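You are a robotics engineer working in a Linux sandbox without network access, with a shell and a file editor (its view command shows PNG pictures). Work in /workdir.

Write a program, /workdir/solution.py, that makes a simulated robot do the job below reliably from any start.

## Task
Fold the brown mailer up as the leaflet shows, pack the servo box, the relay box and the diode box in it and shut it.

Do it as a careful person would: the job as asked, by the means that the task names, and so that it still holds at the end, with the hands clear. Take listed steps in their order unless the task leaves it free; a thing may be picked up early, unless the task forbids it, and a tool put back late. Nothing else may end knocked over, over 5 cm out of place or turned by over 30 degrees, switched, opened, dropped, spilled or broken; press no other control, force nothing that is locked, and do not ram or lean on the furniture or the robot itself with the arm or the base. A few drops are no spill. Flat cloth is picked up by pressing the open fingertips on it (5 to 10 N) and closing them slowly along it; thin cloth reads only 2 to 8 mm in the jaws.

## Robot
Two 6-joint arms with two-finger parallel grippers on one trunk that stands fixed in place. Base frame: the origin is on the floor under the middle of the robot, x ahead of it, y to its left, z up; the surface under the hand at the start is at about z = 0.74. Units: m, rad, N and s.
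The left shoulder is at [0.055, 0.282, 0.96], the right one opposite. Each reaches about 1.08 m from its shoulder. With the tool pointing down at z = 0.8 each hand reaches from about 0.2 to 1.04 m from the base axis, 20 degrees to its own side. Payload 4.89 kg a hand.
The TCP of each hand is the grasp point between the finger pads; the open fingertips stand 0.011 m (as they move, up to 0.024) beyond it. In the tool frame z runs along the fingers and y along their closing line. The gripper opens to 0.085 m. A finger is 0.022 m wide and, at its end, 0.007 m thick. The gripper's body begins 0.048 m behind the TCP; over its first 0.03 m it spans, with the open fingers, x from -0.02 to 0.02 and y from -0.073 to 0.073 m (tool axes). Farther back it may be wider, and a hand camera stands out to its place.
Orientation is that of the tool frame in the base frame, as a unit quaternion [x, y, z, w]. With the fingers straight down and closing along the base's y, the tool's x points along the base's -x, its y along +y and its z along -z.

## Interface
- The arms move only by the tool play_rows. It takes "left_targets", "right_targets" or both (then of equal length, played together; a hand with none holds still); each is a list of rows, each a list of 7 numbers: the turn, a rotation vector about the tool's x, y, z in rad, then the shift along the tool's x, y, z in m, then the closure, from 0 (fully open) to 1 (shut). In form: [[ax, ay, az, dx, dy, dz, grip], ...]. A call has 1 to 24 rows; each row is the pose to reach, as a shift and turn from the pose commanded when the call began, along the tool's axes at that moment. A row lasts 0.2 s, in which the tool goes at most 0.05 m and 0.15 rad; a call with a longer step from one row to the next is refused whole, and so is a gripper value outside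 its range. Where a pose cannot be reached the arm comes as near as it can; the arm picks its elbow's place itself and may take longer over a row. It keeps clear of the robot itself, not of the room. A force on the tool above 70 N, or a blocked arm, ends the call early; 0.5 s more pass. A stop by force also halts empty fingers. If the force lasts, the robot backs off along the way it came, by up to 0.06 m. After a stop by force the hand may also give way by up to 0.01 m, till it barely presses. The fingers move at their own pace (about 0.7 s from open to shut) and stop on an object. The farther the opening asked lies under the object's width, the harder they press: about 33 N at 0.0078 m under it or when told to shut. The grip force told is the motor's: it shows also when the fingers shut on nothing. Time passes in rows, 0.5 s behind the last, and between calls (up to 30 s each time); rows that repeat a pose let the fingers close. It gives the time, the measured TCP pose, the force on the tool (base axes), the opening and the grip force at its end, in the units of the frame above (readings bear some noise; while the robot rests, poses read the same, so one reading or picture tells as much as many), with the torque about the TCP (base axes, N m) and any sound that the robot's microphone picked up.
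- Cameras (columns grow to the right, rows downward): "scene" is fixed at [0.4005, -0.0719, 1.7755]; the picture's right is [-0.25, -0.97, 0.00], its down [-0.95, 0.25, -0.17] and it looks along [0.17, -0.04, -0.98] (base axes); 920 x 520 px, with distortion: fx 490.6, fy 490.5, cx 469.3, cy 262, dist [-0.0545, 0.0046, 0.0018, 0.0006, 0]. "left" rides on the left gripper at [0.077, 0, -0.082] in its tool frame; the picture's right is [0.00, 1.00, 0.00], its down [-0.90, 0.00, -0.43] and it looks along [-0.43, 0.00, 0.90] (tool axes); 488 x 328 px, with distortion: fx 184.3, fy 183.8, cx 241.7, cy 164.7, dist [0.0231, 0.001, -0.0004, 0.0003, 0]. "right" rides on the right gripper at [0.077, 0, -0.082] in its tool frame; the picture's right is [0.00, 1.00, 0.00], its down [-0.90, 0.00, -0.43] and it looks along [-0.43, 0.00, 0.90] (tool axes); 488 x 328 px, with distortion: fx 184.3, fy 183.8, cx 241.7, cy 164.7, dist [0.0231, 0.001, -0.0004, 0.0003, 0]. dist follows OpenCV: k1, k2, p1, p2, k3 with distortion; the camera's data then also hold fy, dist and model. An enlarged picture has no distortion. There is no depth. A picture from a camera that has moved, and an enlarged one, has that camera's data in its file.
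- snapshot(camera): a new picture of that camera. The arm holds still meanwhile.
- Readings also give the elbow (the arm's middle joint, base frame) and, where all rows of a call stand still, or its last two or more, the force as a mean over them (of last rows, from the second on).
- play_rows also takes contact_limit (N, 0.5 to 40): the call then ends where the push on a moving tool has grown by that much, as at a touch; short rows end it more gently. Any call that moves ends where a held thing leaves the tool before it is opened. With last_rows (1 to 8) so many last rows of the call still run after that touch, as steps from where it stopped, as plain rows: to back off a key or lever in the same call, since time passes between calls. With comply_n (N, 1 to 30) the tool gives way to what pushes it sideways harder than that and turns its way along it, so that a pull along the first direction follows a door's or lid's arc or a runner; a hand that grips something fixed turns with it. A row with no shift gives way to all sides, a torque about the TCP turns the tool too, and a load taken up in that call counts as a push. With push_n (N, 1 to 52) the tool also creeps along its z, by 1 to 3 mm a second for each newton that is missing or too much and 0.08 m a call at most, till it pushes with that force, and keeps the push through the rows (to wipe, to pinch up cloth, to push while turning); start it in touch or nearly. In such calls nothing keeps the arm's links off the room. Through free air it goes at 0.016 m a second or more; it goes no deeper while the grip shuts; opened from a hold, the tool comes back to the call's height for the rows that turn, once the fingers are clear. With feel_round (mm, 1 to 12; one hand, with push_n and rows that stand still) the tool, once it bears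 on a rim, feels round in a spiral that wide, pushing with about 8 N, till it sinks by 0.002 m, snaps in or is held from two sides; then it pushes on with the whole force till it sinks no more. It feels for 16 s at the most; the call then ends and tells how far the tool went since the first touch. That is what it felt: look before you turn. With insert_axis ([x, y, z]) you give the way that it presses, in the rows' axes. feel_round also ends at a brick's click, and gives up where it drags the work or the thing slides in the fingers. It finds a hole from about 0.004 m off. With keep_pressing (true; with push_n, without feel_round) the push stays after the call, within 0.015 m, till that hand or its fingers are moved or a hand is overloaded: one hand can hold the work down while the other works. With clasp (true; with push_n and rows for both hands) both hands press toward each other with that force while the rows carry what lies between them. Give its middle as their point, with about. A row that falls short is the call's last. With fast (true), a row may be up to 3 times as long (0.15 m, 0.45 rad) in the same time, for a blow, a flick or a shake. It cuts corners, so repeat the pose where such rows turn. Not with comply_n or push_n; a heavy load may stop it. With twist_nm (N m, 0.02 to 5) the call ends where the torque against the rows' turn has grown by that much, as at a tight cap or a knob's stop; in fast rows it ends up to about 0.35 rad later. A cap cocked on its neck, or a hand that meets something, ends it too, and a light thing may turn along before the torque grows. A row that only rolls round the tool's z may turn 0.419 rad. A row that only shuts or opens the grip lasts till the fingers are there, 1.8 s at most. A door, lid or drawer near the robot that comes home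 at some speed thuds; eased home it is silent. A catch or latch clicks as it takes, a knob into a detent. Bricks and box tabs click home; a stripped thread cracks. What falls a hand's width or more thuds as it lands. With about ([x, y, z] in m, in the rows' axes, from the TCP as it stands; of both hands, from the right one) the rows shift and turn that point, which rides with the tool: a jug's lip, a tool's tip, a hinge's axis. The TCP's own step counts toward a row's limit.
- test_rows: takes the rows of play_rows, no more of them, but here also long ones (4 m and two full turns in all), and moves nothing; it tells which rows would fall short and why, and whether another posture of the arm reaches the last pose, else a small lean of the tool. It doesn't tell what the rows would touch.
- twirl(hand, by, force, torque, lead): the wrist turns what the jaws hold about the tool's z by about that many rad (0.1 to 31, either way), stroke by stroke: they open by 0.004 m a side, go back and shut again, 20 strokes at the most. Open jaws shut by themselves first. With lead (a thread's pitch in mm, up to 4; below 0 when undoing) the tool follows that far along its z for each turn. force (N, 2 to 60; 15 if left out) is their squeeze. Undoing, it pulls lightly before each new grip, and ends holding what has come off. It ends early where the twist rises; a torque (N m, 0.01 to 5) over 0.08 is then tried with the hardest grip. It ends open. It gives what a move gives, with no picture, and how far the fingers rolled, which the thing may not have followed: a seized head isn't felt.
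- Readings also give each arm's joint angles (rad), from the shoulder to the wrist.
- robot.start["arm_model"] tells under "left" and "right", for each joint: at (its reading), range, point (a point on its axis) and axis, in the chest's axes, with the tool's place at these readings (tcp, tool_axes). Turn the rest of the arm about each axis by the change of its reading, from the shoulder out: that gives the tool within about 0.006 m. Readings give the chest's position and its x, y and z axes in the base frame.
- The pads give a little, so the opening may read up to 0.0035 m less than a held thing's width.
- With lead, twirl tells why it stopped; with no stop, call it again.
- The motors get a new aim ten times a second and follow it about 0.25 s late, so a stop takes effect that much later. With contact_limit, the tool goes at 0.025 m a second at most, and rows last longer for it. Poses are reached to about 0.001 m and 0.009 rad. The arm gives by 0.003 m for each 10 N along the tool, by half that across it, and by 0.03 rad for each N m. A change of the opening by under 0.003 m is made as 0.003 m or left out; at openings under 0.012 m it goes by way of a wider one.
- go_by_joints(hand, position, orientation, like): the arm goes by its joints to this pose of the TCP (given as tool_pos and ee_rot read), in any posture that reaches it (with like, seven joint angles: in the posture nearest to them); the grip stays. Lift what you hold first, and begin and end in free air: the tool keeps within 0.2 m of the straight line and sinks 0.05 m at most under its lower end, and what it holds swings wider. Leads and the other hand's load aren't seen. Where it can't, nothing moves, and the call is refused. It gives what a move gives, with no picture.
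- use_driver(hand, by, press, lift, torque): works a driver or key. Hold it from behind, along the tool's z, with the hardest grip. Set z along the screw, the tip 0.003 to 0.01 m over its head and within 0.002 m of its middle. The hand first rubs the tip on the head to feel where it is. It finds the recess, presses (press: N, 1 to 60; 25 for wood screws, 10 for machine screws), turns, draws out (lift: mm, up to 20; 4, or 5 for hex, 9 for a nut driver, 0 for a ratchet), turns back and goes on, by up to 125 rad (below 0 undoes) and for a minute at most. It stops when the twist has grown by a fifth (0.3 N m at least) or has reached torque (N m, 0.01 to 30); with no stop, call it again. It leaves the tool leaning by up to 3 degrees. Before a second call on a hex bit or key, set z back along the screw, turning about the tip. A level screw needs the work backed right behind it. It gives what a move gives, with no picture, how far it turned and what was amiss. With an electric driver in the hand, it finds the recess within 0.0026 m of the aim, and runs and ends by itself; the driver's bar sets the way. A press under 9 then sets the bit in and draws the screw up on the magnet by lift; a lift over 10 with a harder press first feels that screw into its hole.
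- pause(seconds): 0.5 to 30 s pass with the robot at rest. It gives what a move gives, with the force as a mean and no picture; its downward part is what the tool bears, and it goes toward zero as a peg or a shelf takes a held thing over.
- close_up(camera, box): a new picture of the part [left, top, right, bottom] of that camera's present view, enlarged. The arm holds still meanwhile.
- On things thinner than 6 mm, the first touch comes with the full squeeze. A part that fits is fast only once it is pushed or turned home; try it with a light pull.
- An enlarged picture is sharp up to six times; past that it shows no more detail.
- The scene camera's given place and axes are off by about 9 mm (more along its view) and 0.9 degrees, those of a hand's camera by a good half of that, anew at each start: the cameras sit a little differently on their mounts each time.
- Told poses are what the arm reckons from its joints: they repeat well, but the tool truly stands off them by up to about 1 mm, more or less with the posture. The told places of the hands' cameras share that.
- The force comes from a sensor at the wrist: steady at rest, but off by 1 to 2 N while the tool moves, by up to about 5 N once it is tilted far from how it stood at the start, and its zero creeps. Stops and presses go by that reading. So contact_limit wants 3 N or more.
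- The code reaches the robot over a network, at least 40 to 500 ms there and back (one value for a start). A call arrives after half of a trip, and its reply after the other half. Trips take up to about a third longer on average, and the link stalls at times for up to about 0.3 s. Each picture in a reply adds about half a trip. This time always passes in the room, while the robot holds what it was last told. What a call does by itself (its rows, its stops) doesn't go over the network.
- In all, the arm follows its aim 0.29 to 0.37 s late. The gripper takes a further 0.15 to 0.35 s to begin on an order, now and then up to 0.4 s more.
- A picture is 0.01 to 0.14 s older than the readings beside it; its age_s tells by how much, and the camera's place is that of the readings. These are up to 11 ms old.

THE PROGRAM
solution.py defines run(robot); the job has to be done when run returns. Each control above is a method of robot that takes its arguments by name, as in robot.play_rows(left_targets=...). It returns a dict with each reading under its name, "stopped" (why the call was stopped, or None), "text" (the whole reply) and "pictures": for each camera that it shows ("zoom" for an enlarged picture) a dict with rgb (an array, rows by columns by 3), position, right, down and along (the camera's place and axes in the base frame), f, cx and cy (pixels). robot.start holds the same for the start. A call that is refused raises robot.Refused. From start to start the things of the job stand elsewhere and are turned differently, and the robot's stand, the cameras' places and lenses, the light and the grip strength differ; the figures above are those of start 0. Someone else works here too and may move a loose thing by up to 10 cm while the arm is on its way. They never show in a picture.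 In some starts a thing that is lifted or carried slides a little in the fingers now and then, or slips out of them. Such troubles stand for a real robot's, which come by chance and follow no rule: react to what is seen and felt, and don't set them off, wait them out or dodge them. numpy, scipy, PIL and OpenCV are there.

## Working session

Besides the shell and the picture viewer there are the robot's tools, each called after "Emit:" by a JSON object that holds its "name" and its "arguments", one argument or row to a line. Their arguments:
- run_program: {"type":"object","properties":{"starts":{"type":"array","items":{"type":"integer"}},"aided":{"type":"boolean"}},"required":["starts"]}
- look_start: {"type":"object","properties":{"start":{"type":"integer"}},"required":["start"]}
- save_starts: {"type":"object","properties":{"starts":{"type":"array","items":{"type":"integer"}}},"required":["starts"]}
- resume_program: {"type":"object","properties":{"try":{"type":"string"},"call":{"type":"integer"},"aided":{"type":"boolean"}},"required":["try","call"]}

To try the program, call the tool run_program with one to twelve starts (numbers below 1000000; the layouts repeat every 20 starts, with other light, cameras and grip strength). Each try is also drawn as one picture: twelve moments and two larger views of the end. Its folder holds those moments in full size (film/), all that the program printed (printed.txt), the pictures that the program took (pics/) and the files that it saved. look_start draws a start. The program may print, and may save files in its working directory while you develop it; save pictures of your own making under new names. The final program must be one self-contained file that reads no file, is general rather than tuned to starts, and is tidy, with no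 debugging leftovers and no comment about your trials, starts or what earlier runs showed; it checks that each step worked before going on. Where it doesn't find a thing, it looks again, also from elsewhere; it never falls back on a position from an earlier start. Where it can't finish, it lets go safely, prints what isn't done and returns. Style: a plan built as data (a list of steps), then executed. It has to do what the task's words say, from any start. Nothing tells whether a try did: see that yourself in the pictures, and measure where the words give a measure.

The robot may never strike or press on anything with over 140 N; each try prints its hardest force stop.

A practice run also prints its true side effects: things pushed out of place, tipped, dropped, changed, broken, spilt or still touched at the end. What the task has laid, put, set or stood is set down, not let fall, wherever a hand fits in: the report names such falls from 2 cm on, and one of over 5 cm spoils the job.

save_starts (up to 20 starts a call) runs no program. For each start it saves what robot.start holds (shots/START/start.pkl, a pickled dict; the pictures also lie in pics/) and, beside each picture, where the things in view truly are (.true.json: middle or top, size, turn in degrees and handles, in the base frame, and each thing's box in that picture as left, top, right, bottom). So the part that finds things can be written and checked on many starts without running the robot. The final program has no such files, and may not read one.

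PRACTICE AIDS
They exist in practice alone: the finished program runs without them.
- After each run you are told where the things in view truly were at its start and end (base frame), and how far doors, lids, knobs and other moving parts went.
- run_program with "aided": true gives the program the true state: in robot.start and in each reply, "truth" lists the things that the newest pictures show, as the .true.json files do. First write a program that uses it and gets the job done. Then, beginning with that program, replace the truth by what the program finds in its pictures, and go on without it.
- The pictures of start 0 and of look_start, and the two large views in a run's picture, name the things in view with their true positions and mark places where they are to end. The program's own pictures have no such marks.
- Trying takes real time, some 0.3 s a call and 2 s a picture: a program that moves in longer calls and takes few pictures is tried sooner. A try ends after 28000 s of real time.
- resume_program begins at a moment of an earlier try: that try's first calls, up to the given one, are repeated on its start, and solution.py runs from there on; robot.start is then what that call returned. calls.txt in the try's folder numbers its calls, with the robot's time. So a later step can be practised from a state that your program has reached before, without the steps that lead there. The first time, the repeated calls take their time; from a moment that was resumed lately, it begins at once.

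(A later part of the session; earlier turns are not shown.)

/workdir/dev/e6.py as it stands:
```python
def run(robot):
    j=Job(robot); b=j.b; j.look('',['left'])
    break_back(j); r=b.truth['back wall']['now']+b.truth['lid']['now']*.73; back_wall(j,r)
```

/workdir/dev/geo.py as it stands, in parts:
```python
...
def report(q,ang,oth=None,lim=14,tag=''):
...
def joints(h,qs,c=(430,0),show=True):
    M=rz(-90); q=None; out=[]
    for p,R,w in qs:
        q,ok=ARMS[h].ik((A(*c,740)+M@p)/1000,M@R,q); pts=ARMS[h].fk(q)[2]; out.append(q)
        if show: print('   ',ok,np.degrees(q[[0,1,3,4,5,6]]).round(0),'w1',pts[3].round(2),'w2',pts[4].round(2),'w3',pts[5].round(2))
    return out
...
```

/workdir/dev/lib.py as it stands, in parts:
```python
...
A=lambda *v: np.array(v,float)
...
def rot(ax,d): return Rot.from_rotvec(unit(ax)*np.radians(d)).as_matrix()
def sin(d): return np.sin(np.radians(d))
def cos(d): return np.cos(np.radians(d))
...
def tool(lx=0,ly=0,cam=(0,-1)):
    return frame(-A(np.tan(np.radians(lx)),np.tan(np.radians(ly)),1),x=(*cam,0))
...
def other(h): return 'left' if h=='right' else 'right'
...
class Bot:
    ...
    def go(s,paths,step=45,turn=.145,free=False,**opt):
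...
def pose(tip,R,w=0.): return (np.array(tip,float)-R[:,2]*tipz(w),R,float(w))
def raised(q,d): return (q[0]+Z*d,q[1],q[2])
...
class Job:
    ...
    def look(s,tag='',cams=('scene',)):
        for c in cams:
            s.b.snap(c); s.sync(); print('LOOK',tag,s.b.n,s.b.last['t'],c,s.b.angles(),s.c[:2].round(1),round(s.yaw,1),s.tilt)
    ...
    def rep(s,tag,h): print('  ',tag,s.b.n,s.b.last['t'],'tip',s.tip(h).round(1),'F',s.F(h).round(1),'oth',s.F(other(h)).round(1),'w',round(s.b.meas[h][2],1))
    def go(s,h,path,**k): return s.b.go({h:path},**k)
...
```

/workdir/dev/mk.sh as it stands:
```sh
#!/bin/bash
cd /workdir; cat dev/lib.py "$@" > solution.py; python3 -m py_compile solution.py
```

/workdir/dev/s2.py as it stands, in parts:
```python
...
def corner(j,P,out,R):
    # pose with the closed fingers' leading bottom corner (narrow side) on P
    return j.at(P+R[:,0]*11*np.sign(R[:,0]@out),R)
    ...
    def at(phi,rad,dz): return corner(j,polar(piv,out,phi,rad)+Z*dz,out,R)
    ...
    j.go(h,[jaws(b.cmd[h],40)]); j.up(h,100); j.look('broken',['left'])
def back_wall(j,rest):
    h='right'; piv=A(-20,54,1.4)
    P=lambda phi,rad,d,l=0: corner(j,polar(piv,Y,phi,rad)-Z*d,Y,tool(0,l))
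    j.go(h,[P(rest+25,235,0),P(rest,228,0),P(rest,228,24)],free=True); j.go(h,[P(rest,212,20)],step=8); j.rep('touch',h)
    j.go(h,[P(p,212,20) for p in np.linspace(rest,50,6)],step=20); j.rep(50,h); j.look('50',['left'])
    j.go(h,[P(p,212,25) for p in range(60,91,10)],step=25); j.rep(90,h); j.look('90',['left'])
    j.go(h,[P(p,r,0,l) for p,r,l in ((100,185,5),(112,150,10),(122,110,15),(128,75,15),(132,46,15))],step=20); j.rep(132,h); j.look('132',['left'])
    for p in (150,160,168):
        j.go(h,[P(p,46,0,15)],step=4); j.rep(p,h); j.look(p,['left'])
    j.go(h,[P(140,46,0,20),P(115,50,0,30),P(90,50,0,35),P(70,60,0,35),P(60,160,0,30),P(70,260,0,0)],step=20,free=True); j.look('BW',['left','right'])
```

```bash
cd /workdir; cat dev/model.py dev/geo.py
```

```text
def mirrored(half): return half+[(-x,y) for x,y in half[::-1]]
def make_panels():
    P={'base':(None,None,None,mirrored([(88,-54),(88,54)])),
       'FW':('base',(0,-54),(0,-1),mirrored([(0,-101.3),(7,-104.2),(10,-111.3),(85,-111.3),(85,-54)])[:-1]),
       'BW':('base',(0,54),(0,1),mirrored([(85,54),(85,112)])),
       'LID':('BW',(0,112),(0,1),mirrored([(77,112),(77,216.6)])),
       'TF':('LID',(0,216.6),(0,1),mirrored([(70,216.6),(70,248),(64,262),(50,267.8)]))}
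    for n,s in (('L',-1),('R',1)):
        m=lambda pts: [(s*x,y) for x,y in pts]; ear=[(85,57),(134.5,57),(134.5,95),(110,109),(85,109)]
        P[n+'FE']=('FW',(s*85,0),(s,0),m([(x,-y) for x,y in ear])); P[n+'BE']=('BW',(s*85,0),(s,0),m(ear))
        P[n+'OW']=('base',(s*88,0),(s,0),m([(88,-55.5),(146.4,-55.5),(146.4,55.5),(88,55.5)]))
        P[n+'WT']=(n+'OW',(s*146.4,0),(s,0),m([(146.4,-52),(153.3,-52),(153.3,52),(146.4,52)]))
        P[n+'IW']=(n+'WT',(s*153.3,0),(s,0),m([(153.3,-51),(210,-48),(210,48),(153.3,51)]))
        P[n+'LW']=('LID',(s*77,0),(s,0),m([(77,114),(85,114.5),(100,124),(115,142),(126,160),(126,194),(77,210)]))
    return P
PANELS=make_panels()
def place(name,ang):
    """(R,t): flat-blank coordinates of a panel -> mailer frame"""
    parent,piv,out,_=PANELS[name]
    if parent is None: return np.eye(3),np.zeros(3)
    R,t=place(parent,ang); p=A(*piv,1.4); Q=rot(np.cross(A(*out,0),Z),ang.get(name,0))
    return R@Q,t+R@(p-Q@p)
import sys,glob
for f in ('lib','model'): exec(open(f'/workdir/dev/{f}.py').read())
from scipy.spatial import cKDTree
def sample(poly,st=3):
    p=np.array(poly,np.float32); lo,hi=p.min(0),p.max(0)
    g=np.stack(np.meshgrid(np.arange(lo[0],hi[0]+.1,st),np.arange(lo[1],hi[1]+.1,st)),-1).reshape(-1,2)
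    g=[q for q in g if cv2.pointPolygonTest(p,tuple(map(float,q)),False)>=0]
    for a,b in zip(p,np.roll(p,-1,0)): g+=list(np.linspace(a,b,int(np.linalg.norm(b-a)/st)+2))
    return np.c_[np.array(g),np.full(len(g),1.4)]
SAMP={n:sample(v[3]) for n,v in PANELS.items()}
def card(ang): 
    return {n:SAMP[n]@place(n,ang)[0].T+place(n,ang)[1] for n in PANELS}
def hp(w,st=4):
    t=tipz(w); h=w/2; parts={}
    def box(n,x0,x1,y0,y1,z0,z1):
        g=np.meshgrid(*[np.linspace(a,b,max(2,int(abs(b-a)/st)+1)) for a,b in ((x0,x1),(y0,y1),(z0,z1))]); parts.setdefault(n,[]).append(np.stack(g,-1).reshape(-1,3))
    for s in (1,-1):
        box('pad',-11,11,s*h,s*(h+7),t-37,t)
        for d in range(6,45,4): box('stem',-7-d*.14,7+d*.14,s*(h+6),s*(h+13+.42*(d-6)),t-d,t-d)
        box('knuckle',-14,14,s*(h+1),s*(h+31),t-58,t-44)
        for f in np.linspace(0,1,9):
            y=(h+31)*(1-f)+f*(64+w*.1); z=(t-51)*(1-f)+f*(-66-w*.26); box('link',-16,16,s*(y-12),s*y,z-5,z+5)
            y=(h+7)*(1-f)+f*13; z=(t-44)*(1-f)+f*(-78); box('inner',-19,19,s*(y-6),s*(y+6),z-3,z+3)
    box('body',-20,20,-17,17,-60,-48); box('body',-30,30,-43,43,-110,-66); box('block',-56,-31,-17,17,-140,-82); box('cam',62,100,-17,17,-115,-80)
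    for z in range(-290,-100,6):
        a=np.linspace(0,2*np.pi,48); r=40 if z>-170 else 48; parts.setdefault('wrist',[]).append(np.c_[r*np.cos(a),r*np.sin(a),np.full(48,z)])
    return {k:np.vstack(v) for k,v in parts.items()}
def world(q): return {k:q[0]+v@q[1].T for k,v in hp(q[2]).items()}
def report(q,ang,oth=None,lim=14,tag=''):
    H=world(q); C=card(ang); out=[]
    if oth is not None: C['HAND']=np.vstack(list(world(oth).values()))
    for n,c in C.items():
        T=cKDTree(c); best=sorted((T.query(v,distance_upper_bound=60)[0].min()-1.4,k) for k,v in H.items())
        b=[f'{k}:{d:.0f}' for d,k in best if d<lim and k!='stem'][:3]
        if b: out.append(n+'['+' '.join(b)+']')
    lo=min((v[:,2].min(),k) for k,v in H.items() if k not in('pad','stem'))
    if lo[0]<25: out.append(f'table[{lo[1]}:{lo[0]:.0f}]')
    print(tag,' '.join(out))
START=pickle.load(open('/workdir/shots/16/start.pkl','rb'))
class Arm:
    def __init__(s,start,h):
        m=start['arm_model'][h]; s.q0=np.array(m['at']); s.rng=np.array(m['range']); s.P=np.array(m['point'])+A(*start['chest position']); s.W=np.array(m['axis'],float)
        s.tcp=np.array(m['tcp'])+A(*start['chest position']); s.R=np.array(m['tool_axes']).T
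        u,_,v=np.linalg.svd(s.R); s.R=u@v; s.idx=[0,1,3,4,5,6]
    def fk(s,q):
        R=np.eye(3); t=np.zeros(3); pts=[]; axs=[]
        for i in s.idx:
            w=s.W[i]/np.linalg.norm(s.W[i]); pts.append(R@s.P[i]+t); axs.append(R@w)
            Ri=cv2.Rodrigues(w*(q[i]-s.q0[i]))[0]; t=t+R@(s.P[i]-Ri@s.P[i]); R=R@Ri
        return R@s.tcp+t,R@s.R,np.array(pts),np.array(axs)
    def ik(s,p,R,q=None):
        q=np.array(s.q0 if q is None else q,float)
        for _ in range(100):
            p1,R1,pts,axs=s.fk(q); e=np.r_[p-p1,0.3*cv2.Rodrigues(R@R1.T)[0].ravel()]
            if np.linalg.norm(e)<2e-4: return q,True
            J=np.r_[np.cross(axs,p1-pts).T,0.3*axs.T]; dq=J.T@np.linalg.solve(J@J.T+1e-4*np.eye(6),e)
            q[s.idx]+=dq*min(1,0.2/np.abs(dq).max()); q=np.clip(q,s.rng[:,0],s.rng[:,1])
        return q,False
ARMS={h:Arm(START,h) for h in HANDS}
def joints(h,qs,c=(430,0),show=True):
    M=rz(-90); q=None; out=[]
    for p,R,w in qs:
        q,ok=ARMS[h].ik((A(*c,740)+M@p)/1000,M@R,q); pts=ARMS[h].fk(q)[2]; out.append(q)
        if show: print('   ',ok,np.degrees(q[[0,1,3,4,5,6]]).round(0),'w1',pts[3].round(2),'w2',pts[4].round(2),'w3',pts[5].round(2))
    return out
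def polar(piv,out,phi,rad,off=1.4,up=Z): return piv+(out*cos(phi)+up*sin(phi))*rad+(out*sin(phi)-up*cos(phi))*off
def touch(P,n,R,w=0):
    soft=lambda v: np.clip(v/.2,-1,1)
    return pose(P+R[:,0]*11*soft(R[:,0]@n)+R[:,1]*(7+w/2)*soft(R[:,1]@n),R,w)
def aim(az,lean,roll):
    # tool leaning by `lean` toward azimuth az; camera azimuth `roll` before leaning
    return rot(A(-sin(az),cos(az),0),lean)@tool(cam=(cos(roll),sin(roll)))
_H={}
def margin(q,T,oth=None):
    if q[2] not in _H:
        H=hp(q[2],6); far=np.vstack([v for k,v in H.items() if k not in('pad','stem')]); d=tipz(q[2])-far[:,2]
        _H[q[2]]=(far,np.interp(d,[40,130,300],[1,1.4,3]))
    far,wt=_H[q[2]]; P=q[0]+far@q[1].T
    m=min(((T.query(P,distance_upper_bound=100)[0]-1.4)/wt).min(),(P[:,2]/wt).min()*.8)
    if oth is not None: m=min(m,(oth.query(P,distance_upper_bound=100)[0]/wt).min())
    return m
def tree(ang): return cKDTree(np.vstack(list(card(ang).values())))
def htree(q): return cKDTree(np.vstack(list(world(q).values())))
```

View /workdir/v/leaf.png

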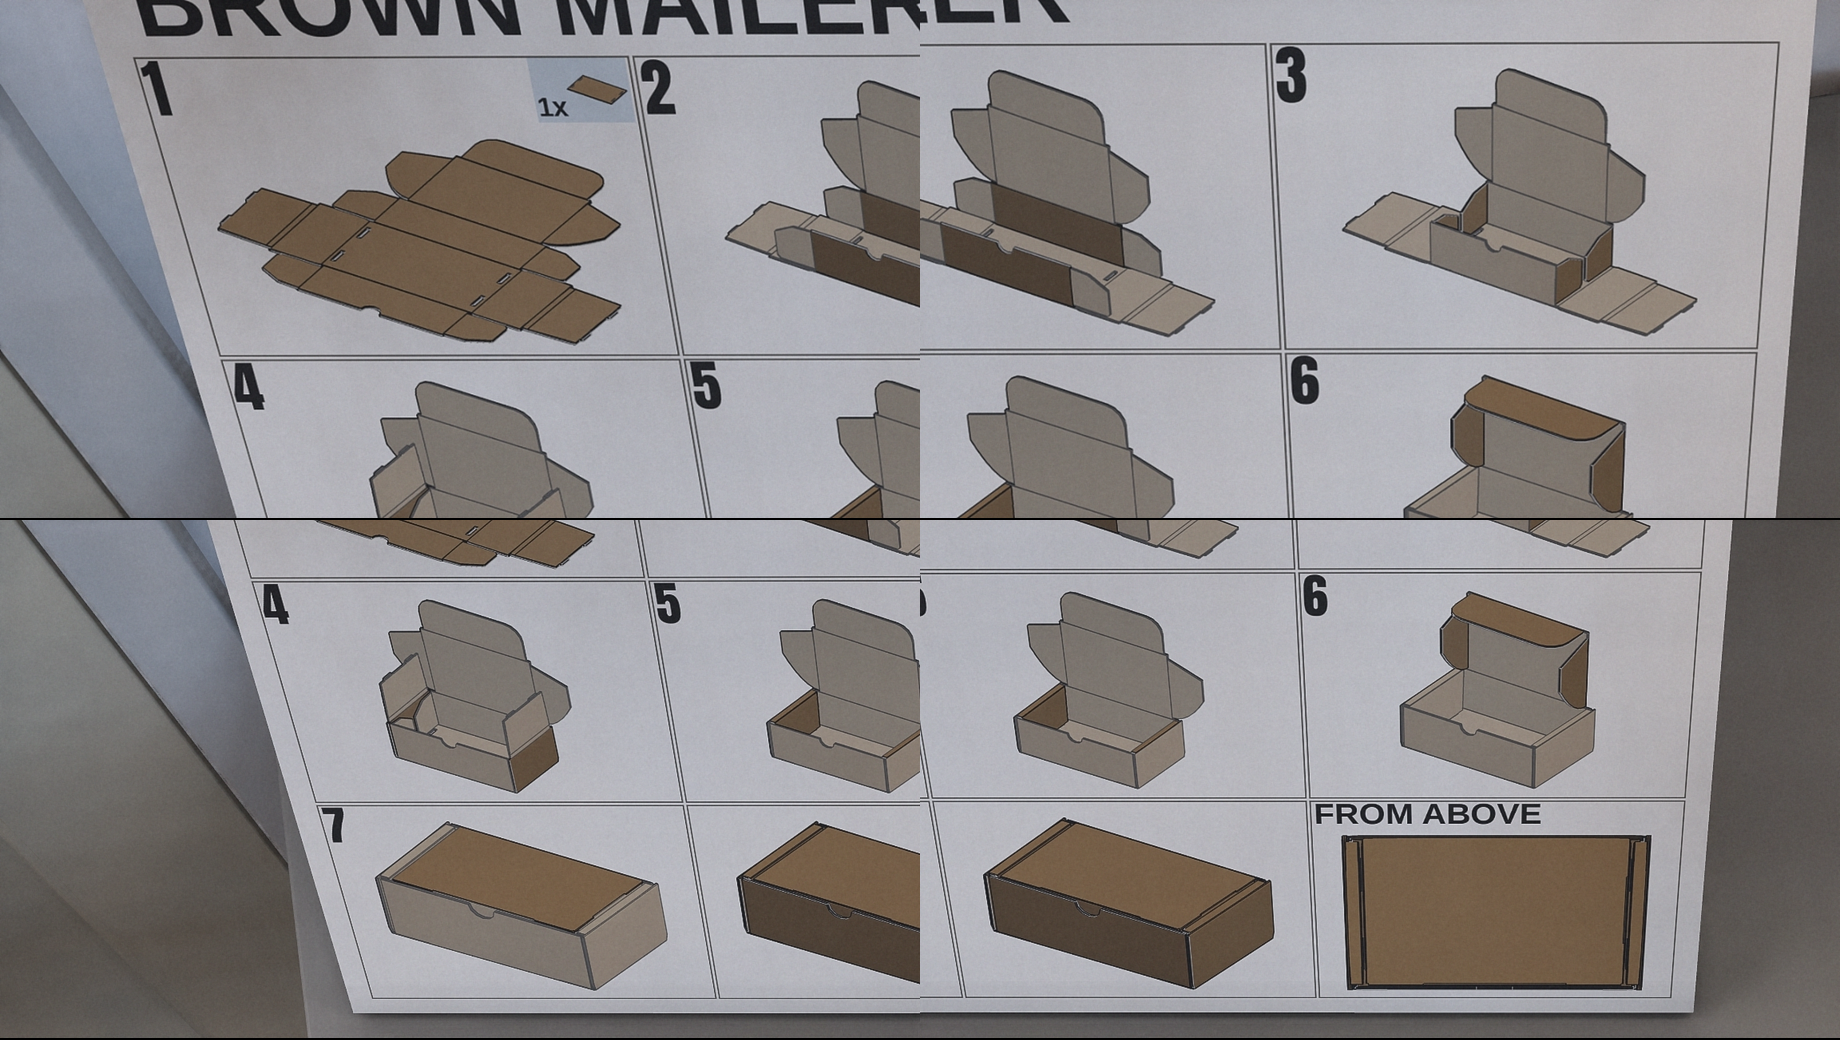

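```bash
cd /workdir; ls runs/018_start16 runs/018_start16/film; cat runs/018_start16/printed.txt | head -80
```

```text
runs/018_start16:
calls.txt
film
film.png
pics
printed.txt
solution.py

runs/018_start16/film:
00_102s.png
01_109s.png
02_115s.png
03_122s.png
04_129s.png
05_136s.png
06_144s.png
07_153s.png
08_161s.png
09_172s.png
10_183s.png
11_192s.png
LOOK  1 136.1 left FW=86 LFE=-37 RFE=-37 [423.8   0.7] -87.8 0
   drift 2 left [ -3.2  -1.1 -10.5]
   hold 4 140.5 tip [-5.3 82.5  4.7] F [-0.8 -6.  22.3] oth [ 0.8  0.2 -0.2] w 0.0
   pinch 7 146.8 tip [ 40.2 -54.7  35.2] F [ 0.9 -2.2  0.3] oth [-0.2 -4.8 20.4] w 2.8
   half 8 148.7 tip [ 40.6 -33.9  83.5] F [-0.4 -1.  -1.7] oth [ 0.1 -3.4 21. ] w 2.8
   top 9 150.7 tip [ 42.    5.8 117.6] F [ 5.2 -9.  -3. ] oth [ 2.   6.8 21. ] w 3.2
LOOK top 10 150.7 left BW=49 FW=68 LID=2 RFE=-37 [442.2  -0.3] -86.5 51
   down 13 158.2 tip [ 39.8 -53.   37.6] F [0.4 0.1 0.4] oth [ 1.5  0.9 -0.4] w 2.8
   hold 15 161.1 tip [-145.3    0.3    7.3] F [ 1.9 -3.5 24.3] oth [-0.2  0.8 -0.7] w 85.6
LOOK broken 18 164.0 left BW=18 FW=86 LFE=-36 LIW=1 RFE=-37 [442.9   0.1] -86.3 0
   drift 19 right [ 1.18 -0.4   1.92]
   touch 20 169.2 tip [-19.4 268.5  52.3] F [1.8 7.9 2.1] oth [ 1.8 -3.1 24.3] w 0.0
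   50 21 172.2 tip [-20.1 202.2 142.4] F [0.3 2.1 0.7] oth [ 1.5 -2.8 24.3] w 0.0
LOOK 50 22 172.2 left BW=44 FW=86 LFE=-36 LIW=1 LWT=-1 LID=8 TF=2 [442.  -0.] -86.6 0
   90 23 174.6 tip [-20.4  65.8 186.2] F [ 0.4  1.5 -0.3] oth [ 1.  -2.8 24.3] w 0.0
LOOK 90 24 174.6 left BW=83 FW=86 LFE=-36 LIW=1 LWT=-1 LID=10 TF=3 [442.  -0.] -86.6 0
   SHORT 25 right [14.5  1.8 23.1] [0.538, 0.59, 0.0, 1.637, 2.051, 1.47, 0.473]
   132 25 177.9 tip [-21.2  50.8  56.4] F [ 7.4 22.5 51.8] oth [ 1.8 -3.1 26.8] w 0.0
LOOK 132 26 177.9 left BW=63 FW=119 LFE=-36 LIW=1 LWT=-1 LID=116 [442.  -0.] -86.6 0
   note 27 ['stopped in row 4 (right hand): the force on the tool passed its limit at 76 N (the readings are from after the stop); the commanded pose is now the measured one']
   STOP 27 stopped in row 4 (right hand): the force on the tool passed its limit at 76 N (the readings are from after the stop); the commanded pose is now the measured one
   SHORT 27 right [24.2  2.7 34.5] [0.538, 0.585, 0.0, 1.646, 2.061, 1.471, 0.48]
   150 27 179.2 tip [-21.5  51.3  56.9] F [0.4 2.3 6. ] oth [ 1.9 -1.6  4.1] w 0.0
LOOK 150 28 179.2 left BW=62 FW=98 LFE=-36 LIW=1 LWT=-1 LID=115 [442.  -0.] -86.6 0
   SHORT 29 right [ 8.7  1.6 17.5] [0.543, 0.614, 0.0, 1.665, 2.054, 1.449, 0.476]
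   160 29 182.7 tip [-21.2  30.8  33. ] F [ 3.6 13.8 42.2] oth [-0.2  0.1  2.5] w 0.0
LOOK 160 30 182.7 left BW=21 FW=79 LFE=-34 LLW=-11 LID=142 RLW=-11 TF=-9 [392.3  15. ] -99.7 0
   168 31 186.8 tip [-20.4  22.6  11.8] F [ 0.  18.9 48.2] oth [-0.3  0.9  3.1] w 0.0
LOOK 168 32 186.8 left FW=79 LFE=-34 LLW=-68 LID=161 RLW=-68 TF=-9 [335.8  56. ] -122.8 0
   SHORT 33 right [ -7.   -0.  -18.2] [0.548, 0.234, 0.0, 1.702, 1.929, 1.566, 1.115]
LOOK BW 34 191.8 left BW=14 FW=79 LBE=1 LFE=-33 LLW=-36 LID=92 RLW=-36 TF=-9 [308.3  82.4] -120.8 0
LOOK BW 35 191.8 right BW=14 FW=79 LBE=1 LFE=-33 LLW=-36 LID=92 RLW=-36 TF=-9 [308.4  82.3] -120.8 0
```

View /workdir/start0/pics/000_scene.png

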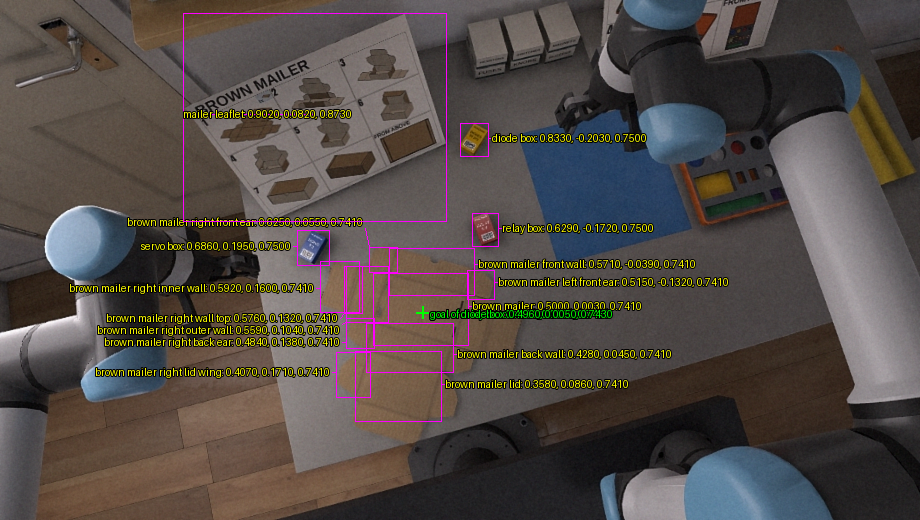

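```bash
cd /workdir; cat >> dev/lib.py <<'EOF'
def polar(piv,out,phi,rad,off=1.4,up=Z): return piv+(out*cos(phi)+up*sin(phi))*rad+(out*sin(phi)-up*cos(phi))*off
def touch(P,n,R,w=0):
    soft=lambda v: np.clip(v/.2,-1,1)
    return P+R[:,0]*11*soft(R[:,0]@n)+R[:,1]*(7+w/2)*soft(R[:,1]@n),R
def aim(az,lean,roll):
    return rot(A(-sin(az),cos(az),0),lean)@tool(cam=(cos(roll),sin(roll)))
EOF
cat > /tmp/t1.py <<'EOF'
exec(open('/workdir/dev/geo.py').read())
H=pose(A(-145,0,7),tool(-30,0,cam=(-1,0)),85)
def bw(phi,x,az,lean,roll,r=46):
    R=aim(az,lean,roll); n=Y*sin(phi)-Z*cos(phi)
    return touch(polar(A(x,54,1.4),Y,phi,r),n,R)
K=[(60,66,65,58,-80),(70,66,65,58,-80),(90,62,65,52,-80),(110,55,65,40,-85),(135,45,65,20,-90),(150,45,65,15,-90),(165,45,65,15,-90)]
qs=[]
for k in K:
    q=bw(*k); qs.append(q)
    report(q,dict(FW=86,LFE=-37,RFE=-37,BW=max(k[0],68),LID=4,LBE=-60*(k[0]>140),RBE=-60*(k[0]>140)),H,lim=25,tag=str(k))
joints('right',qs,c=(442,0))
EOF
python3 /tmp/t1.py
```

```text
(60, 66, 65, 58, -80) BW[pad:6] LID[pad:12 inner:22] RBE[pad:10] RLW[cam:15 pad:15 inner:22]
(70, 66, 65, 58, -80) BW[pad:0 inner:25] LID[pad:5 inner:16 link:21] RBE[pad:8 inner:24] RLW[pad:10 cam:14 inner:17]
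(90, 62, 65, 52, -80) BW[pad:0] LID[pad:6 inner:25] RBE[pad:15] RLW[pad:13 inner:24]
(110, 55, 65, 40, -85) BW[pad:0] LID[pad:8] RLW[pad:20]
(135, 45, 65, 20, -90) base[pad:25] BW[pad:0] LID[pad:10]
(150, 45, 65, 15, -90) base[pad:17] BW[pad:1] LID[pad:10] RBE[link:24]
(165, 45, 65, 15, -90) base[pad:9] BW[pad:0] LID[pad:1] RBE[link:22]
    True [ 10.  51.  76.  74.  61. -14.] w1 [ 0.69 -0.3   0.99] w2 [ 0.67 -0.17  0.99] w3 [ 0.65 -0.13  0.86]
    True [ 11.  50.  77.  75.  60. -14.] w1 [ 0.69 -0.3   0.99] w2 [ 0.66 -0.17  1.  ] w3 [ 0.65 -0.12  0.86]
    True [ 12.  45.  83.  83.  62. -10.] w1 [ 0.65 -0.29  1.02] w2 [ 0.63 -0.16  1.02] w3 [ 0.62 -0.11  0.88]
    True [15. 38. 93. 98. 65.  3.] w1 [ 0.6  -0.27  1.04] w2 [ 0.56 -0.14  1.04] w3 [ 0.59 -0.09  0.91]
    True [ 22.  31. 105. 121.  76.  20.] w1 [ 0.51 -0.23  1.05] w2 [ 0.47 -0.11  1.05] w3 [ 0.53 -0.06  0.93]
    True [ 23.  30. 108. 128.  79.  22.] w1 [ 0.49 -0.23  1.04] w2 [ 0.44 -0.11  1.04] w3 [ 0.51 -0.06  0.92]
    True [ 24.  29. 111. 130.  79.  23.] w1 [ 0.48 -0.23  1.03] w2 [ 0.43 -0.11  1.03] w3 [ 0.49 -0.06  0.92]
```

```bash
cd /workdir; python3 - <<'EOF'
s=open('dev/s2.py').read()
i=s.index('def back_wall')
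s=s[:i]+'''def back_wall(j,rest):
    h='right'; piv=A(-20,54,1.4)
    P=lambda phi,rad,d,l=0: corner(j,polar(piv,Y,phi,rad)-Z*d,Y,tool(0,l))
    j.go(h,[P(rest+25,235,0),P(rest,228,0),P(rest,228,24)],free=True); j.go(h,[P(rest,212,20)],step=8); j.rep('touch',h)
    j.go(h,[P(p,212,20) for p in np.linspace(rest,50,6)],step=20); j.rep(50,h); j.look('50',['left'])
    j.go(h,[P(p,212,25) for p in range(60,91,10)],step=25); j.rep(90,h); j.look('90',['left'])
def back_wall2(j):
    h='right'; piv=A(-20,54,1.4)
    P=lambda phi,rad,d,l=0: corner(j,polar(piv,Y,phi,rad)-Z*d,Y,tool(0,l))
    j.go(h,[P(p,187,0) for p in range(100,131,10)],step=25); j.rep(130,h); j.look('130',['left'])
    j.go(h,[P(p,187,0) for p in (140,)],step=25); j.rep(140,h); j.look('140',['left'])
    j.go(h,[P(p,187,0) for p in range(130,69,-10)]+[P(60,200,0),P(60,250,0)],step=35,free=True); j.look('rest',['left'])
    def Q(phi,x,lean,roll,r=46): return j.at(*touch(polar(A(x,54,1.4),Y,phi,r),Y*sin(phi)-Z*cos(phi),aim(65,lean,roll)))
    j.go(h,[j.at((100,190,190),aim(65,30,-80)),j.at((100,140,70),aim(65,58,-80)),Q(50,66,58,-80)],free=True); j.rep('side',h)
    j.go(h,[Q(70,66,58,-80),Q(80,64,55,-80),Q(90,62,52,-80)],step=10); j.rep(90,h); j.look('90',['left'])
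    j.go(h,[Q(100,58,46,-82),Q(110,55,40,-85),Q(122,50,30,-88),Q(135,45,20,-90)],step=10); j.rep(135,h); j.look('135',['left'])
    for p in (150,160,168):
        j.go(h,[Q(p,45,15,-90)],step=4); j.rep(p,h); j.look(p,['left'])
    j.go(h,[Q(135,45,20,-90),Q(110,55,40,-85),Q(90,62,52,-80),Q(65,66,58,-80),j.at((120,130,80),aim(65,50,-80))],step=20,free=True); j.look('BW',['left','right'])
'''
s=s.replace("def polar(piv,out,phi,rad,off=1.4,up=Z): return piv+(out*cos(phi)+up*sin(phi))*rad+(out*sin(phi)-up*cos(phi))*off\n","")
open('dev/s2.py','w').write(s)
open('dev/e6.py','w').write('''def run(robot):
    j=Job(robot); b=j.b; j.look('',['left'])
    back_wall2(j)
''')
EOF
dev/mk.sh dev/s1.py dev/s2.py dev/e6.py; sed -n 108,116p runs/018_start16/calls.txt | cut -c1-150
```

```text
108 164.0 s snapshot
109 167.8 s play_rows
110 169.2 s play_rows
111 172.2 s play_rows
112 172.2 s snapshot
113 174.6 s play_rows
114 174.7 s snapshot
115 177.9 s play_rows
116 177.9 s snapshot
```

Emit:
{"name": "resume_program", "arguments": {
  "try": "018_start16",
  "call": 114,
  "aided": true
}}

```text
start 16: the program ran to its end; ended at 197 s after 21 calls; force stops 0; side effects: mailer left roll is still touched; mailer left inner is still touched; picture: runs/019_start16/film.png
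truly, at the start (base frame, m): brown mailer middle [0.403, -0.027, 0.741], turned -130.0 degrees; servo box middle [0.584, 0.199, 0.75], turned -93.0 degrees; brown mailer inside top [0.406, -0.029, 0.743], turned -130.0 degrees; relay box middle [0.402, -0.273, 0.75], turned 152.0 degrees; diode box middle [0.574, -0.308, 0.75], turned 114.0 degrees; brown mailer left inner wall middle [0.519, 0.114, 0.741], turned to 0.0 degrees (shut 90.0, open 0.0); brown mailer left wall top middle [0.498, 0.089, 0.741], turned to 0.0 degrees (shut 90.0, open 0.0); brown mailer left outer wall middle [0.478, 0.064, 0.741], turned to -0.0 degrees (shut 90.0, open 0.0); brown mailer left back ear middle [0.535, 0.005, 0.741], turned to 0.0 degrees (shut 90.0, open 0.0); brown mailer left front ear middle [0.409, 0.109, 0.741], turned to -0.0 degrees (shut 90.0, open 0.0); brown mailer right lid wing middle [0.468, -0.207, 0.741], turned to 0.0 degrees (shut 90.0, open 0.0); brown mailer left lid wing middle [0.593, -0.056, 0.741], turned to 0.0 degrees (shut 90.0, open 0.0); brown mailer tuck flap middle [0.59, -0.181, 0.741], turned to -0.0 degrees (shut 90.0, open 0.0); brown mailer back wall middle [0.467, -0.079, 0.741], turned to -0.0 degrees (shut 90.0, open 0.0); brown mailer lid middle [0.53, -0.131, 0.741], turned to -0.0 degrees (shut 90.0, open 0.0); mailer leaflet middle [0.839, -0.036, 0.873], turned -69.0 degrees
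truly, at the end (base frame, m): brown mailer middle [0.437, 0.001, 0.742], turned -88.0 degrees; servo box middle [0.428, -0.579, 0.75], turned -90.0 degrees; brown mailer inside top [0.441, 0.001, 0.743], turned -88.0 degrees; relay box middle [0.429, -0.38, 0.75], turned 90.0 degrees; diode box middle [0.43, -0.48, 0.75], turned 90.0 degrees; brown mailer left wall top middle [0.432, 0.151, 0.741], turned to -0.8 degrees (shut 90.0, open 0.0); brown mailer left inner wall middle [0.431, 0.182, 0.741], turned to 0.9 degrees (shut 90.0, open 0.0); brown mailer left outer wall middle [0.433, 0.118, 0.741], turned to -0.0 degrees (shut 90.0, open 0.0); brown mailer left back ear middle [0.497, 0.111, 0.768], turned to -14.0 degrees (shut 90.0, open 0.0); brown mailer left front ear middle [0.364, 0.102, 0.768], turned to -36.5 degrees (shut 90.0, open 0.0); brown mailer right lid wing middle [0.507, -0.095, 0.852], turned to 0.5 degrees (shut 90.0, open 0.0); brown mailer right back ear middle [0.504, -0.105, 0.768], turned to -14.0 degrees (shut 90.0, open 0.0); brown mailer left lid wing middle [0.5, 0.101, 0.852], turned to 0.5 degrees (shut 90.0, open 0.0); brown mailer lid middle [0.503, 0.003, 0.851], turned to 0.1 degrees (shut 90.0, open 0.0); brown mailer back wall middle [0.495, 0.003, 0.77], turned to 83.7 degrees (shut 90.0, open 0.0); brown mailer front wall middle [0.381, -0.001, 0.77], turned to 85.9 degrees (shut 90.0, open 0.0)
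truly, parts that move: brown mailer left inner wall turns from 90 (shut) to 0 (open) degrees: 0 at the start, 0 to 1.3 on the way, 0.9 at the end; brown mailer left wall top turns from 90 (shut) to 0 (open) degrees: 0 at the start, -1.1 to 0 on the way, -0.8 at the end; brown mailer left outer wall turns from 90 (shut) to 0 (open) degrees: -0 at the start, -0.8 to 1.3 on the way, -0 at the end; brown mailer left back ear turns from 90 (shut) to 0 (open) degrees: 0 at the start, -32.1 to 0.3 on the way, -14 at the end; brown mailer left front ear turns from 90 (shut) to 0 (open) degrees: -0 at the start, -36.6 to -0 on the way, -36.5 at the end; brown mailer right lid wing turns from 90 (shut) to 0 (open) degrees: 0 at the start, 0 to 0.6 on the way, 0.5 at the end; brown mailer left lid wing turns from 90 (shut) to 0 (open) degrees: 0 at the start, 0 to 0.6 on the way, 0.5 at the end; brown mailer tuck flap turns from 90 (shut) to 0 (open) degrees: -0 at the start, -0 to 3.2 on the way, 1.5 at the end
LOOK  1 174.7 left BW=83 FW=86 LFE=-36 LIW=1 LWT=-1 LID=10 TF=3 [442.  -0.] -86.6 0
   130 2 177.2 tip [-19.8 -54.  146.5] F [0.5 1.1 0.5] oth [ 1.7 -2.5 24.5] w 0.0
LOOK 130 3 177.2 left BW=123 FW=86 LFE=-36 LIW=1 LWT=-1 LID=9 TF=3 [442.  -0.] -86.6 0
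   140 4 178.5 tip [-20.3 -76.9 123.3] F [0.2 1.4 0.7] oth [ 2.  -2.3 24. ] w 0.0
LOOK 140 5 178.5 left BW=133 FW=86 LFE=-36 LIW=1 LWT=-1 LID=9 TF=3 [442.  -0.] -86.6 0
LOOK rest 7 181.5 left BW=64 FW=86 LFE=-36 LIW=1 LWT=-1 LID=1 TF=2 [442.1   0.2] -86.5 0
   drift 8 right [ 1.84 -1.22  1.01]
   side 8 184.4 tip [69.9 92.8 25.7] F [-1.1  2.3  1.6] oth [ 2.3 -2.1 24.4] w 0.0
   90 9 185.9 tip [57.7 63.1 40.1] F [-0.1  3.5  0.9] oth [ 1.9 -2.3 24. ] w 0.0
LOOK 90 10 185.9 left BW=91 LFE=-36 LIW=1 LOW=1 LWT=-1 [442.3   0.1] -86.4 1
   135 11 188.2 tip [40.4 33.1 32.7] F [0.4 3.4 1.2] oth [ 2.2 -1.5 23.3] w 0.0
LOOK 135 12 188.2 left BW=134 LFE=-36 LIW=1 LWT=-1 LID=1 [442.3   0.1] -86.4 0
   150 13 189.8 tip [40.4 29.5 28.8] F [-0.   8.9 11.7] oth [ 1.7 -1.8 23.9] w 0.0
LOOK 150 14 189.8 left BW=141 LBE=-7 LFE=-36 LIW=1 LWT=-1 LID=1 RBE=-7 [442.2   0.1] -86.5 0
   160 15 191.3 tip [39.8 23.5 26. ] F [-0.9 13.1 19.2] oth [ 3.6 -1.5 23. ] w 0.0
LOOK 160 16 191.3 left BW=146 LBE=-18 LFE=-36 LIW=1 RBE=-18 [440.   0.] -87.3 0
   168 17 192.9 tip [38.3 17.1 23.8] F [-3.2 18.1 24.5] oth [ 5.7 -2.5 24. ] w 0.0
LOOK 168 18 192.9 left BW=151 LBE=-32 LFE=-36 RBE=-32 [435.9   0.2] -88.6 0
LOOK BW 20 196.6 left BW=84 FW=86 LBE=-14 LFE=-36 RBE=-14 [437.    0.9] -88.2 0
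LOOK BW 21 196.6 right BW=84 FW=86 LBE=-14 LFE=-36 RBE=-14 [437.    0.9] -88.2 0
```

```bash
cd /workdir; cat > /tmp/t2.py <<'EOF'
exec(open('/workdir/dev/geo.py').read())
H=pose(A(-145,0,7),tool(-30,0,cam=(-1,0)),85)
def ear(sx,sy,th,r,lx,ly,z=12):
    out=X*sx; inn=-Y*sy; R=tool(sx*lx,ly); n=out*sin(th)-inn*cos(th)
    return pose(*touch(polar(A(85*sx,54*sy,z),out,th,r,up=inn),n,R))
for sy,name,K in ((1,'RBE',[(-60,38,45,0),(-37,38,45,0),(0,38,45,0),(45,38,42,-5),(90,38,38,-15),(120,38,35,-20),(160,38,35,-20)]),
                  (-1,'RFE',[(-60,38,30,0),(-37,38,30,0),(0,38,30,0),(45,38,30,0),(90,34,30,0),(120,34,30,0),(160,38,30,0)])):
  qs=[]
  for k in K:
    q=ear(1,sy,*k); qs.append(q); ang=dict(FW=88,LFE=-37,RFE=-37,BW=88,LID=1,LBE=-30,RBE=88); ang[name]=max(k[0],-37)
    report(q,ang,H,lim=14,tag=str(k))
  joints('right',qs,c=(442,0))
EOF
python3 /tmp/t2.py
```

```text
(-60, 38, 45, 0) RBE[pad:1]
(-37, 38, 45, 0) RBE[pad:-1]
(0, 38, 45, 0) RBE[pad:-1]
(45, 38, 42, -5) RBE[pad:10]
(90, 38, 38, -15) RBE[pad:14]
(120, 38, 35, -20) 
(160, 38, 35, -20) RBE[pad:12] RLW[block:10]
    True [ -2.  31. 125. 154.  45.  -3.] w1 [ 0.44 -0.43  0.97] w2 [ 0.44 -0.3   0.97] w3 [ 0.54 -0.23  0.89]
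    True [ -3.  30. 127. 154.  45.  -5.] w1 [ 0.42 -0.44  0.97] w2 [ 0.43 -0.31  0.97] w3 [ 0.53 -0.24  0.89]
    True [ -5.  28. 131. 154.  45.  -8.] w1 [ 0.4  -0.45  0.97] w2 [ 0.41 -0.32  0.97] w3 [ 0.51 -0.26  0.89]
    True [ -4.  27. 138. 167.  48.  -2.] w1 [ 0.35 -0.43  0.96] w2 [ 0.36 -0.31  0.96] w3 [ 0.47 -0.25  0.89]
    True [  3.  29. 144. 190.  54.  13.] w1 [ 0.32 -0.4   0.94] w2 [ 0.31 -0.27  0.94] w3 [ 0.43 -0.21  0.9 ]
    True [ 10.  32. 145. 202.  60.  22.] w1 [ 0.3  -0.37  0.93] w2 [ 0.28 -0.25  0.93] w3 [ 0.4  -0.18  0.89]
    True [ 12.  33. 141. 200.  61.  24.] w1 [ 0.33 -0.36  0.93] w2 [ 0.3  -0.23  0.93] w3 [ 0.42 -0.16  0.89]
(-60, 38, 30, 0) RFE[pad:3]
(-37, 38, 30, 0) RFE[pad:-0]
(0, 38, 30, 0) RFE[pad:-0]
(45, 38, 30, 0) RFE[pad:8]
(90, 34, 30, 0) RFE[pad:12]
(120, 34, 30, 0) RFE[pad:11] RBE[pad:6] RLW[block:13]
(160, 38, 30, 0) FW[inner:9 pad:14] RFE[pad:5 inner:11]
    True [  9.  13. 150. 168.  60.  10.] w1 [ 0.26 -0.38  1.  ] w2 [ 0.24 -0.26  1.  ] w3 [ 0.34 -0.19  0.92]
    True [  6.  13. 150. 166.  60.   7.] w1 [ 0.27 -0.39  1.  ] w2 [ 0.25 -0.26  1.  ] w3 [ 0.35 -0.2   0.92]
    True [  3.  14. 148. 164.  60.   4.] w1 [ 0.28 -0.4   1.  ] w2 [ 0.28 -0.27  1.  ] w3 [ 0.38 -0.22  0.92]
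    True [  4.  17. 144. 163.  60.   4.] w1 [ 0.31 -0.4   1.  ] w2 [ 0.3  -0.27  1.  ] w3 [ 0.4  -0.21  0.91]
    True [  7.  20. 139. 164.  60.   9.] w1 [ 0.34 -0.38  0.99] w2 [ 0.32 -0.25  0.99] w3 [ 0.42 -0.19  0.91]
    True [ 10.  22. 137. 164.  60.  11.] w1 [ 0.35 -0.36  0.99] w2 [ 0.33 -0.24  0.99] w3 [ 0.43 -0.17  0.91]
    True [ 13.  22. 138. 167.  61.  15.] w1 [ 0.35 -0.35  0.99] w2 [ 0.32 -0.22  0.99] w3 [ 0.41 -0.15  0.91]
```

```bash
cd /workdir; python3 - <<'EOF'
import re
s=open('dev/geo.py').read()
i=s.index('def polar'); k=s.index('_H={}')
open('dev/geo.py','w').write(s[:i]+s[k:])
EOF
python3 /tmp/t2.py | cut -c1-130
```

```text
(-60, 38, 45, 0) RBE[pad:2 inner:4 knuckle:7] RLW[body:11]
(-37, 38, 45, 0) RBE[pad:-1 inner:12]
(0, 38, 45, 0) RBE[pad:-1 inner:10 knuckle:13] ROW[pad:4] RLW[link:10] table[knuckle:21]
(45, 38, 42, -5) RBE[pad:0] ROW[pad:0] RLW[link:6] table[knuckle:19]
(90, 38, 38, -15) base[pad:5] RBE[pad:-0 knuckle:13] ROW[pad:1] table[knuckle:21]
(120, 38, 35, -20) base[pad:-1] RBE[pad:0] ROW[pad:8] table[knuckle:19]
(160, 38, 35, -20) base[pad:-1] BW[pad:13] RFE[cam:6] RBE[pad:1 inner:12] RLW[block:3] table[knuckle:19]
    True [  0.  34. 125. 159.  45.   0.] w1 [ 0.44 -0.41  0.94] w2 [ 0.44 -0.29  0.94] w3 [ 0.54 -0.22  0.87]
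    True [ -1.  33. 127. 158.  45.  -2.] w1 [ 0.43 -0.42  0.95] w2 [ 0.43 -0.3   0.95] w3 [ 0.53 -0.23  0.87]
    True [ -3.  32. 131. 160.  45.  -5.] w1 [ 0.4  -0.43  0.95] w2 [ 0.41 -0.31  0.95] w3 [ 0.51 -0.24  0.87]
    True [ -1.  31. 137. 172.  48.   1.] w1 [ 0.36 -0.42  0.94] w2 [ 0.36 -0.29  0.94] w3 [ 0.47 -0.23  0.87]
    True [  5.  34. 141. 194.  55.  15.] w1 [ 0.33 -0.39  0.92] w2 [ 0.32 -0.26  0.92] w3 [ 0.43 -0.19  0.88]
    True [ 12.  37. 142. 205.  61.  24.] w1 [ 0.31 -0.36  0.91] w2 [ 0.29 -0.24  0.91] w3 [ 0.4  -0.16  0.88]
    True [ 14.  37. 138. 203.  62.  26.] w1 [ 0.34 -0.34  0.91] w2 [ 0.31 -0.22  0.91] w3 [ 0.42 -0.15  0.88]
(-60, 38, 30, 0) RFE[inner:2 pad:3 knuckle:6]
(-37, 38, 30, 0) RFE[pad:-1 inner:8 knuckle:10]
(0, 38, 30, 0) RFE[pad:-1 inner:8 knuckle:11] ROW[pad:6]
(45, 38, 30, 0) RFE[pad:0 inner:9 knuckle:10] ROW[pad:2]
(90, 34, 30, 0) base[pad:7] RFE[pad:0 knuckle:4 link:6] RBE[pad:12] ROW[pad:2]
(120, 34, 30, 0) base[pad:2] RFE[pad:1 knuckle:6 link:6] RBE[inner:3 pad:5 knuckle:8] ROW[pad:6] RLW[block:12]
(160, 38, 30, 0) base[pad:2] FW[inner:6 link:10 knuckle:11] RFE[inner:-1 pad:1 link:2]
    True [ 11.  20. 150. 176.  61.  12.] w1 [ 0.27 -0.37  0.98] w2 [ 0.25 -0.25  0.98] w3 [ 0.34 -0.18  0.9 ]
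    True [  8.  19. 150. 173.  60.  10.] w1 [ 0.27 -0.38  0.98] w2 [ 0.25 -0.26  0.98] w3 [ 0.35 -0.19  0.9 ]
    True [  5.  20. 148. 171.  60.   6.] w1 [ 0.29 -0.39  0.98] w2 [ 0.28 -0.27  0.98] w3 [ 0.38 -0.21  0.9 ]
    True [  6.  22. 143. 169.  60.   6.] w1 [ 0.32 -0.39  0.97] w2 [ 0.3  -0.26  0.97] w3 [ 0.4  -0.2   0.89]
    True [  9.  25. 139. 169.  60.  11.] w1 [ 0.34 -0.37  0.97] w2 [ 0.32 -0.24  0.97] w3 [ 0.42 -0.18  0.89]
    True [ 12.  26. 136. 169.  61.  13.] w1 [ 0.36 -0.35  0.97] w2 [ 0.33 -0.23  0.97] w3 [ 0.43 -0.16  0.89]
    True [ 15.  27. 137. 172.  61.  17.] w1 [ 0.35 -0.34  0.96] w2 [ 0.32 -0.21  0.96] w3 [ 0.41 -0.14  0.89]
```

```bash
cd /workdir; cat > /tmp/t2.py <<'EOF'
exec(open('/workdir/dev/geo.py').read())
H=pose(A(-145,0,7),tool(-30,0,cam=(-1,0)),85)
def ear(sx,sy,th,r,lx,ly,z):
    out=X*sx; inn=-Y*sy; R=tool(sx*lx,ly); n=out*sin(th)-inn*cos(th)
    p,_=touch(polar(A(85*sx,54*sy,z),out,th,r,up=inn),n,R); p[2]=z
    return pose(p,R)
for sy,name,K in ((1,'RBE',[(-60,40,45,8,18),(-37,40,45,5,18),(0,38,48,0,18),(45,38,45,-5,18),(90,38,38,-15,20),(120,38,30,-22,22),(160,38,28,-24,22)]),
                  (-1,'RFE',[(-60,40,40,-5,18),(-37,40,40,-5,18),(0,38,40,0,18),(45,38,40,0,18),(90,30,40,0,18),(120,30,40,-3,20),(160,38,42,5,22)])):
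  qs=[]
  for k in K:
    q=ear(1,sy,*k); qs.append(q); ang=dict(FW=88,LFE=-37,RFE=-37,BW=88,LID=1,LBE=-30,RBE=88); ang[name]=max(k[0],-37)
    report(q,ang,H,lim=14,tag=str(k))
  #joints('right',qs,c=(442,0))
EOF
python3 /tmp/t2.py
```

```text
(-60, 40, 45, 8, 18) RBE[pad:6 inner:6 knuckle:10]
(-37, 40, 45, 5, 18) RBE[pad:-0 inner:14]
(0, 38, 48, 0, 18) RBE[pad:-1] ROW[pad:10] RLW[link:14] table[knuckle:24]
(45, 38, 45, -5, 18) RBE[pad:-0] ROW[pad:10] RLW[link:8]
(90, 38, 38, -15, 20) base[pad:14] RBE[pad:0] ROW[pad:11]
(120, 38, 30, -22, 22) base[pad:13] RBE[pad:1]
(160, 38, 28, -24, 22) base[pad:12] BW[pad:14] RBE[pad:1] RLW[block:13]
(-60, 40, 40, -5, 18) RFE[pad:5 inner:6 knuckle:9]
(-37, 40, 40, -5, 18) RFE[pad:-1 inner:13]
(0, 38, 40, 0, 18) RFE[pad:-1 inner:14] ROW[pad:11]
(45, 38, 40, 0, 18) RFE[pad:0] ROW[pad:11]
(90, 30, 40, 0, 18) base[pad:14] RFE[pad:0] ROW[pad:11]
(120, 30, 40, -3, 20) base[pad:12] RFE[pad:1] RBE[pad:9] ROW[pad:14]
(160, 38, 42, 5, 22) base[pad:14] FW[inner:9 pad:14] RFE[pad:1 inner:6 knuckle:12] RBE[inner:12]
```

```bash
cd /workdir; cat > dev/s3.py <<'EOF'
EARS={1:[(-62,40,45,8,18),(-37,40,45,5,18),(0,38,48,0,18),(45,38,45,-5,18),(90,38,38,-15,20),(120,38,30,-22,22),(160,38,28,-24,22)],
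     -1:[(-62,40,40,-5,18),(-37,40,40,-5,18),(0,38,40,0,18),(45,38,40,0,18),(90,30,40,0,18),(120,30,40,-3,20),(160,38,42,5,22)]}
def ear(j,h,sy,top=160):
    sx=1 if h=='right' else -1; K=np.array(EARS[sy],float); out=X*sx; inn=-Y*sy
    def Q(th,dr=0):
        r,lx,ly,z=[np.interp(th,K[:,0],K[:,i]) for i in (1,2,3,4)]
        R=tool(sx*lx,ly); p,_=touch(polar(A(85*sx,54*sy,z),out,th,r+dr,up=inn),out*sin(th)-inn*cos(th),R); p[2]=z
        return j.at(p,R)
    q=Q(-62); pre=(q[0]+j.M@A(45*sx,25*sy,15),q[1],0.)
    j.go(h,[raised(pre,70),pre,q],free=True); j.rep('ear',h)
    j.go(h,[Q(t) for t in np.arange(-45,1,15)],step=12); j.rep(0,h); j.look('0',[other(h)])
    j.go(h,[Q(t) for t in np.arange(15,91,15)],step=12); j.rep(90,h); j.look('90',[other(h)])
    j.go(h,[Q(t) for t in np.linspace(105,top,5)],step=10); j.rep(top,h); j.look('top',[other(h)])
    q=Q(65); j.go(h,[Q(t) for t in (135,110,90,65)]+[(q[0]+j.M@A(60*sx,0,30),q[1],0.)],step=20,free=True); j.look('rest',[other(h)])
def press_back(j):
    h='right'
    def Q(phi,x,lean,roll,r=46): return j.at(*touch(polar(A(x,54,1.4),Y,phi,r),Y*sin(phi)-Z*cos(phi),aim(65,lean,roll)))
    q=Q(147,40,15,-90); j.go(h,[q],step=5)
    for d in (6,11,16):
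        j.go(h,[raised(q,-d)],step=3); j.rep(d,h); j.look(d,['left'])
    j.go(h,[Q(135,45,20,-90),Q(110,55,40,-85),Q(90,62,52,-80),Q(65,66,58,-80),j.at((120,130,80),aim(65,50,-80))],step=20,free=True); j.look('BW',['left'])
EOF
cat > dev/e6.py <<'EOF'
def run(robot):
    j=Job(robot); b=j.b; j.look('',['left'])
    press_back(j); ear(j,'right',1); ear(j,'right',-1); j.look('end',['right'])
EOF
dev/mk.sh dev/s1.py dev/s2.py dev/s3.py dev/e6.py
```

```text
(no output)
```

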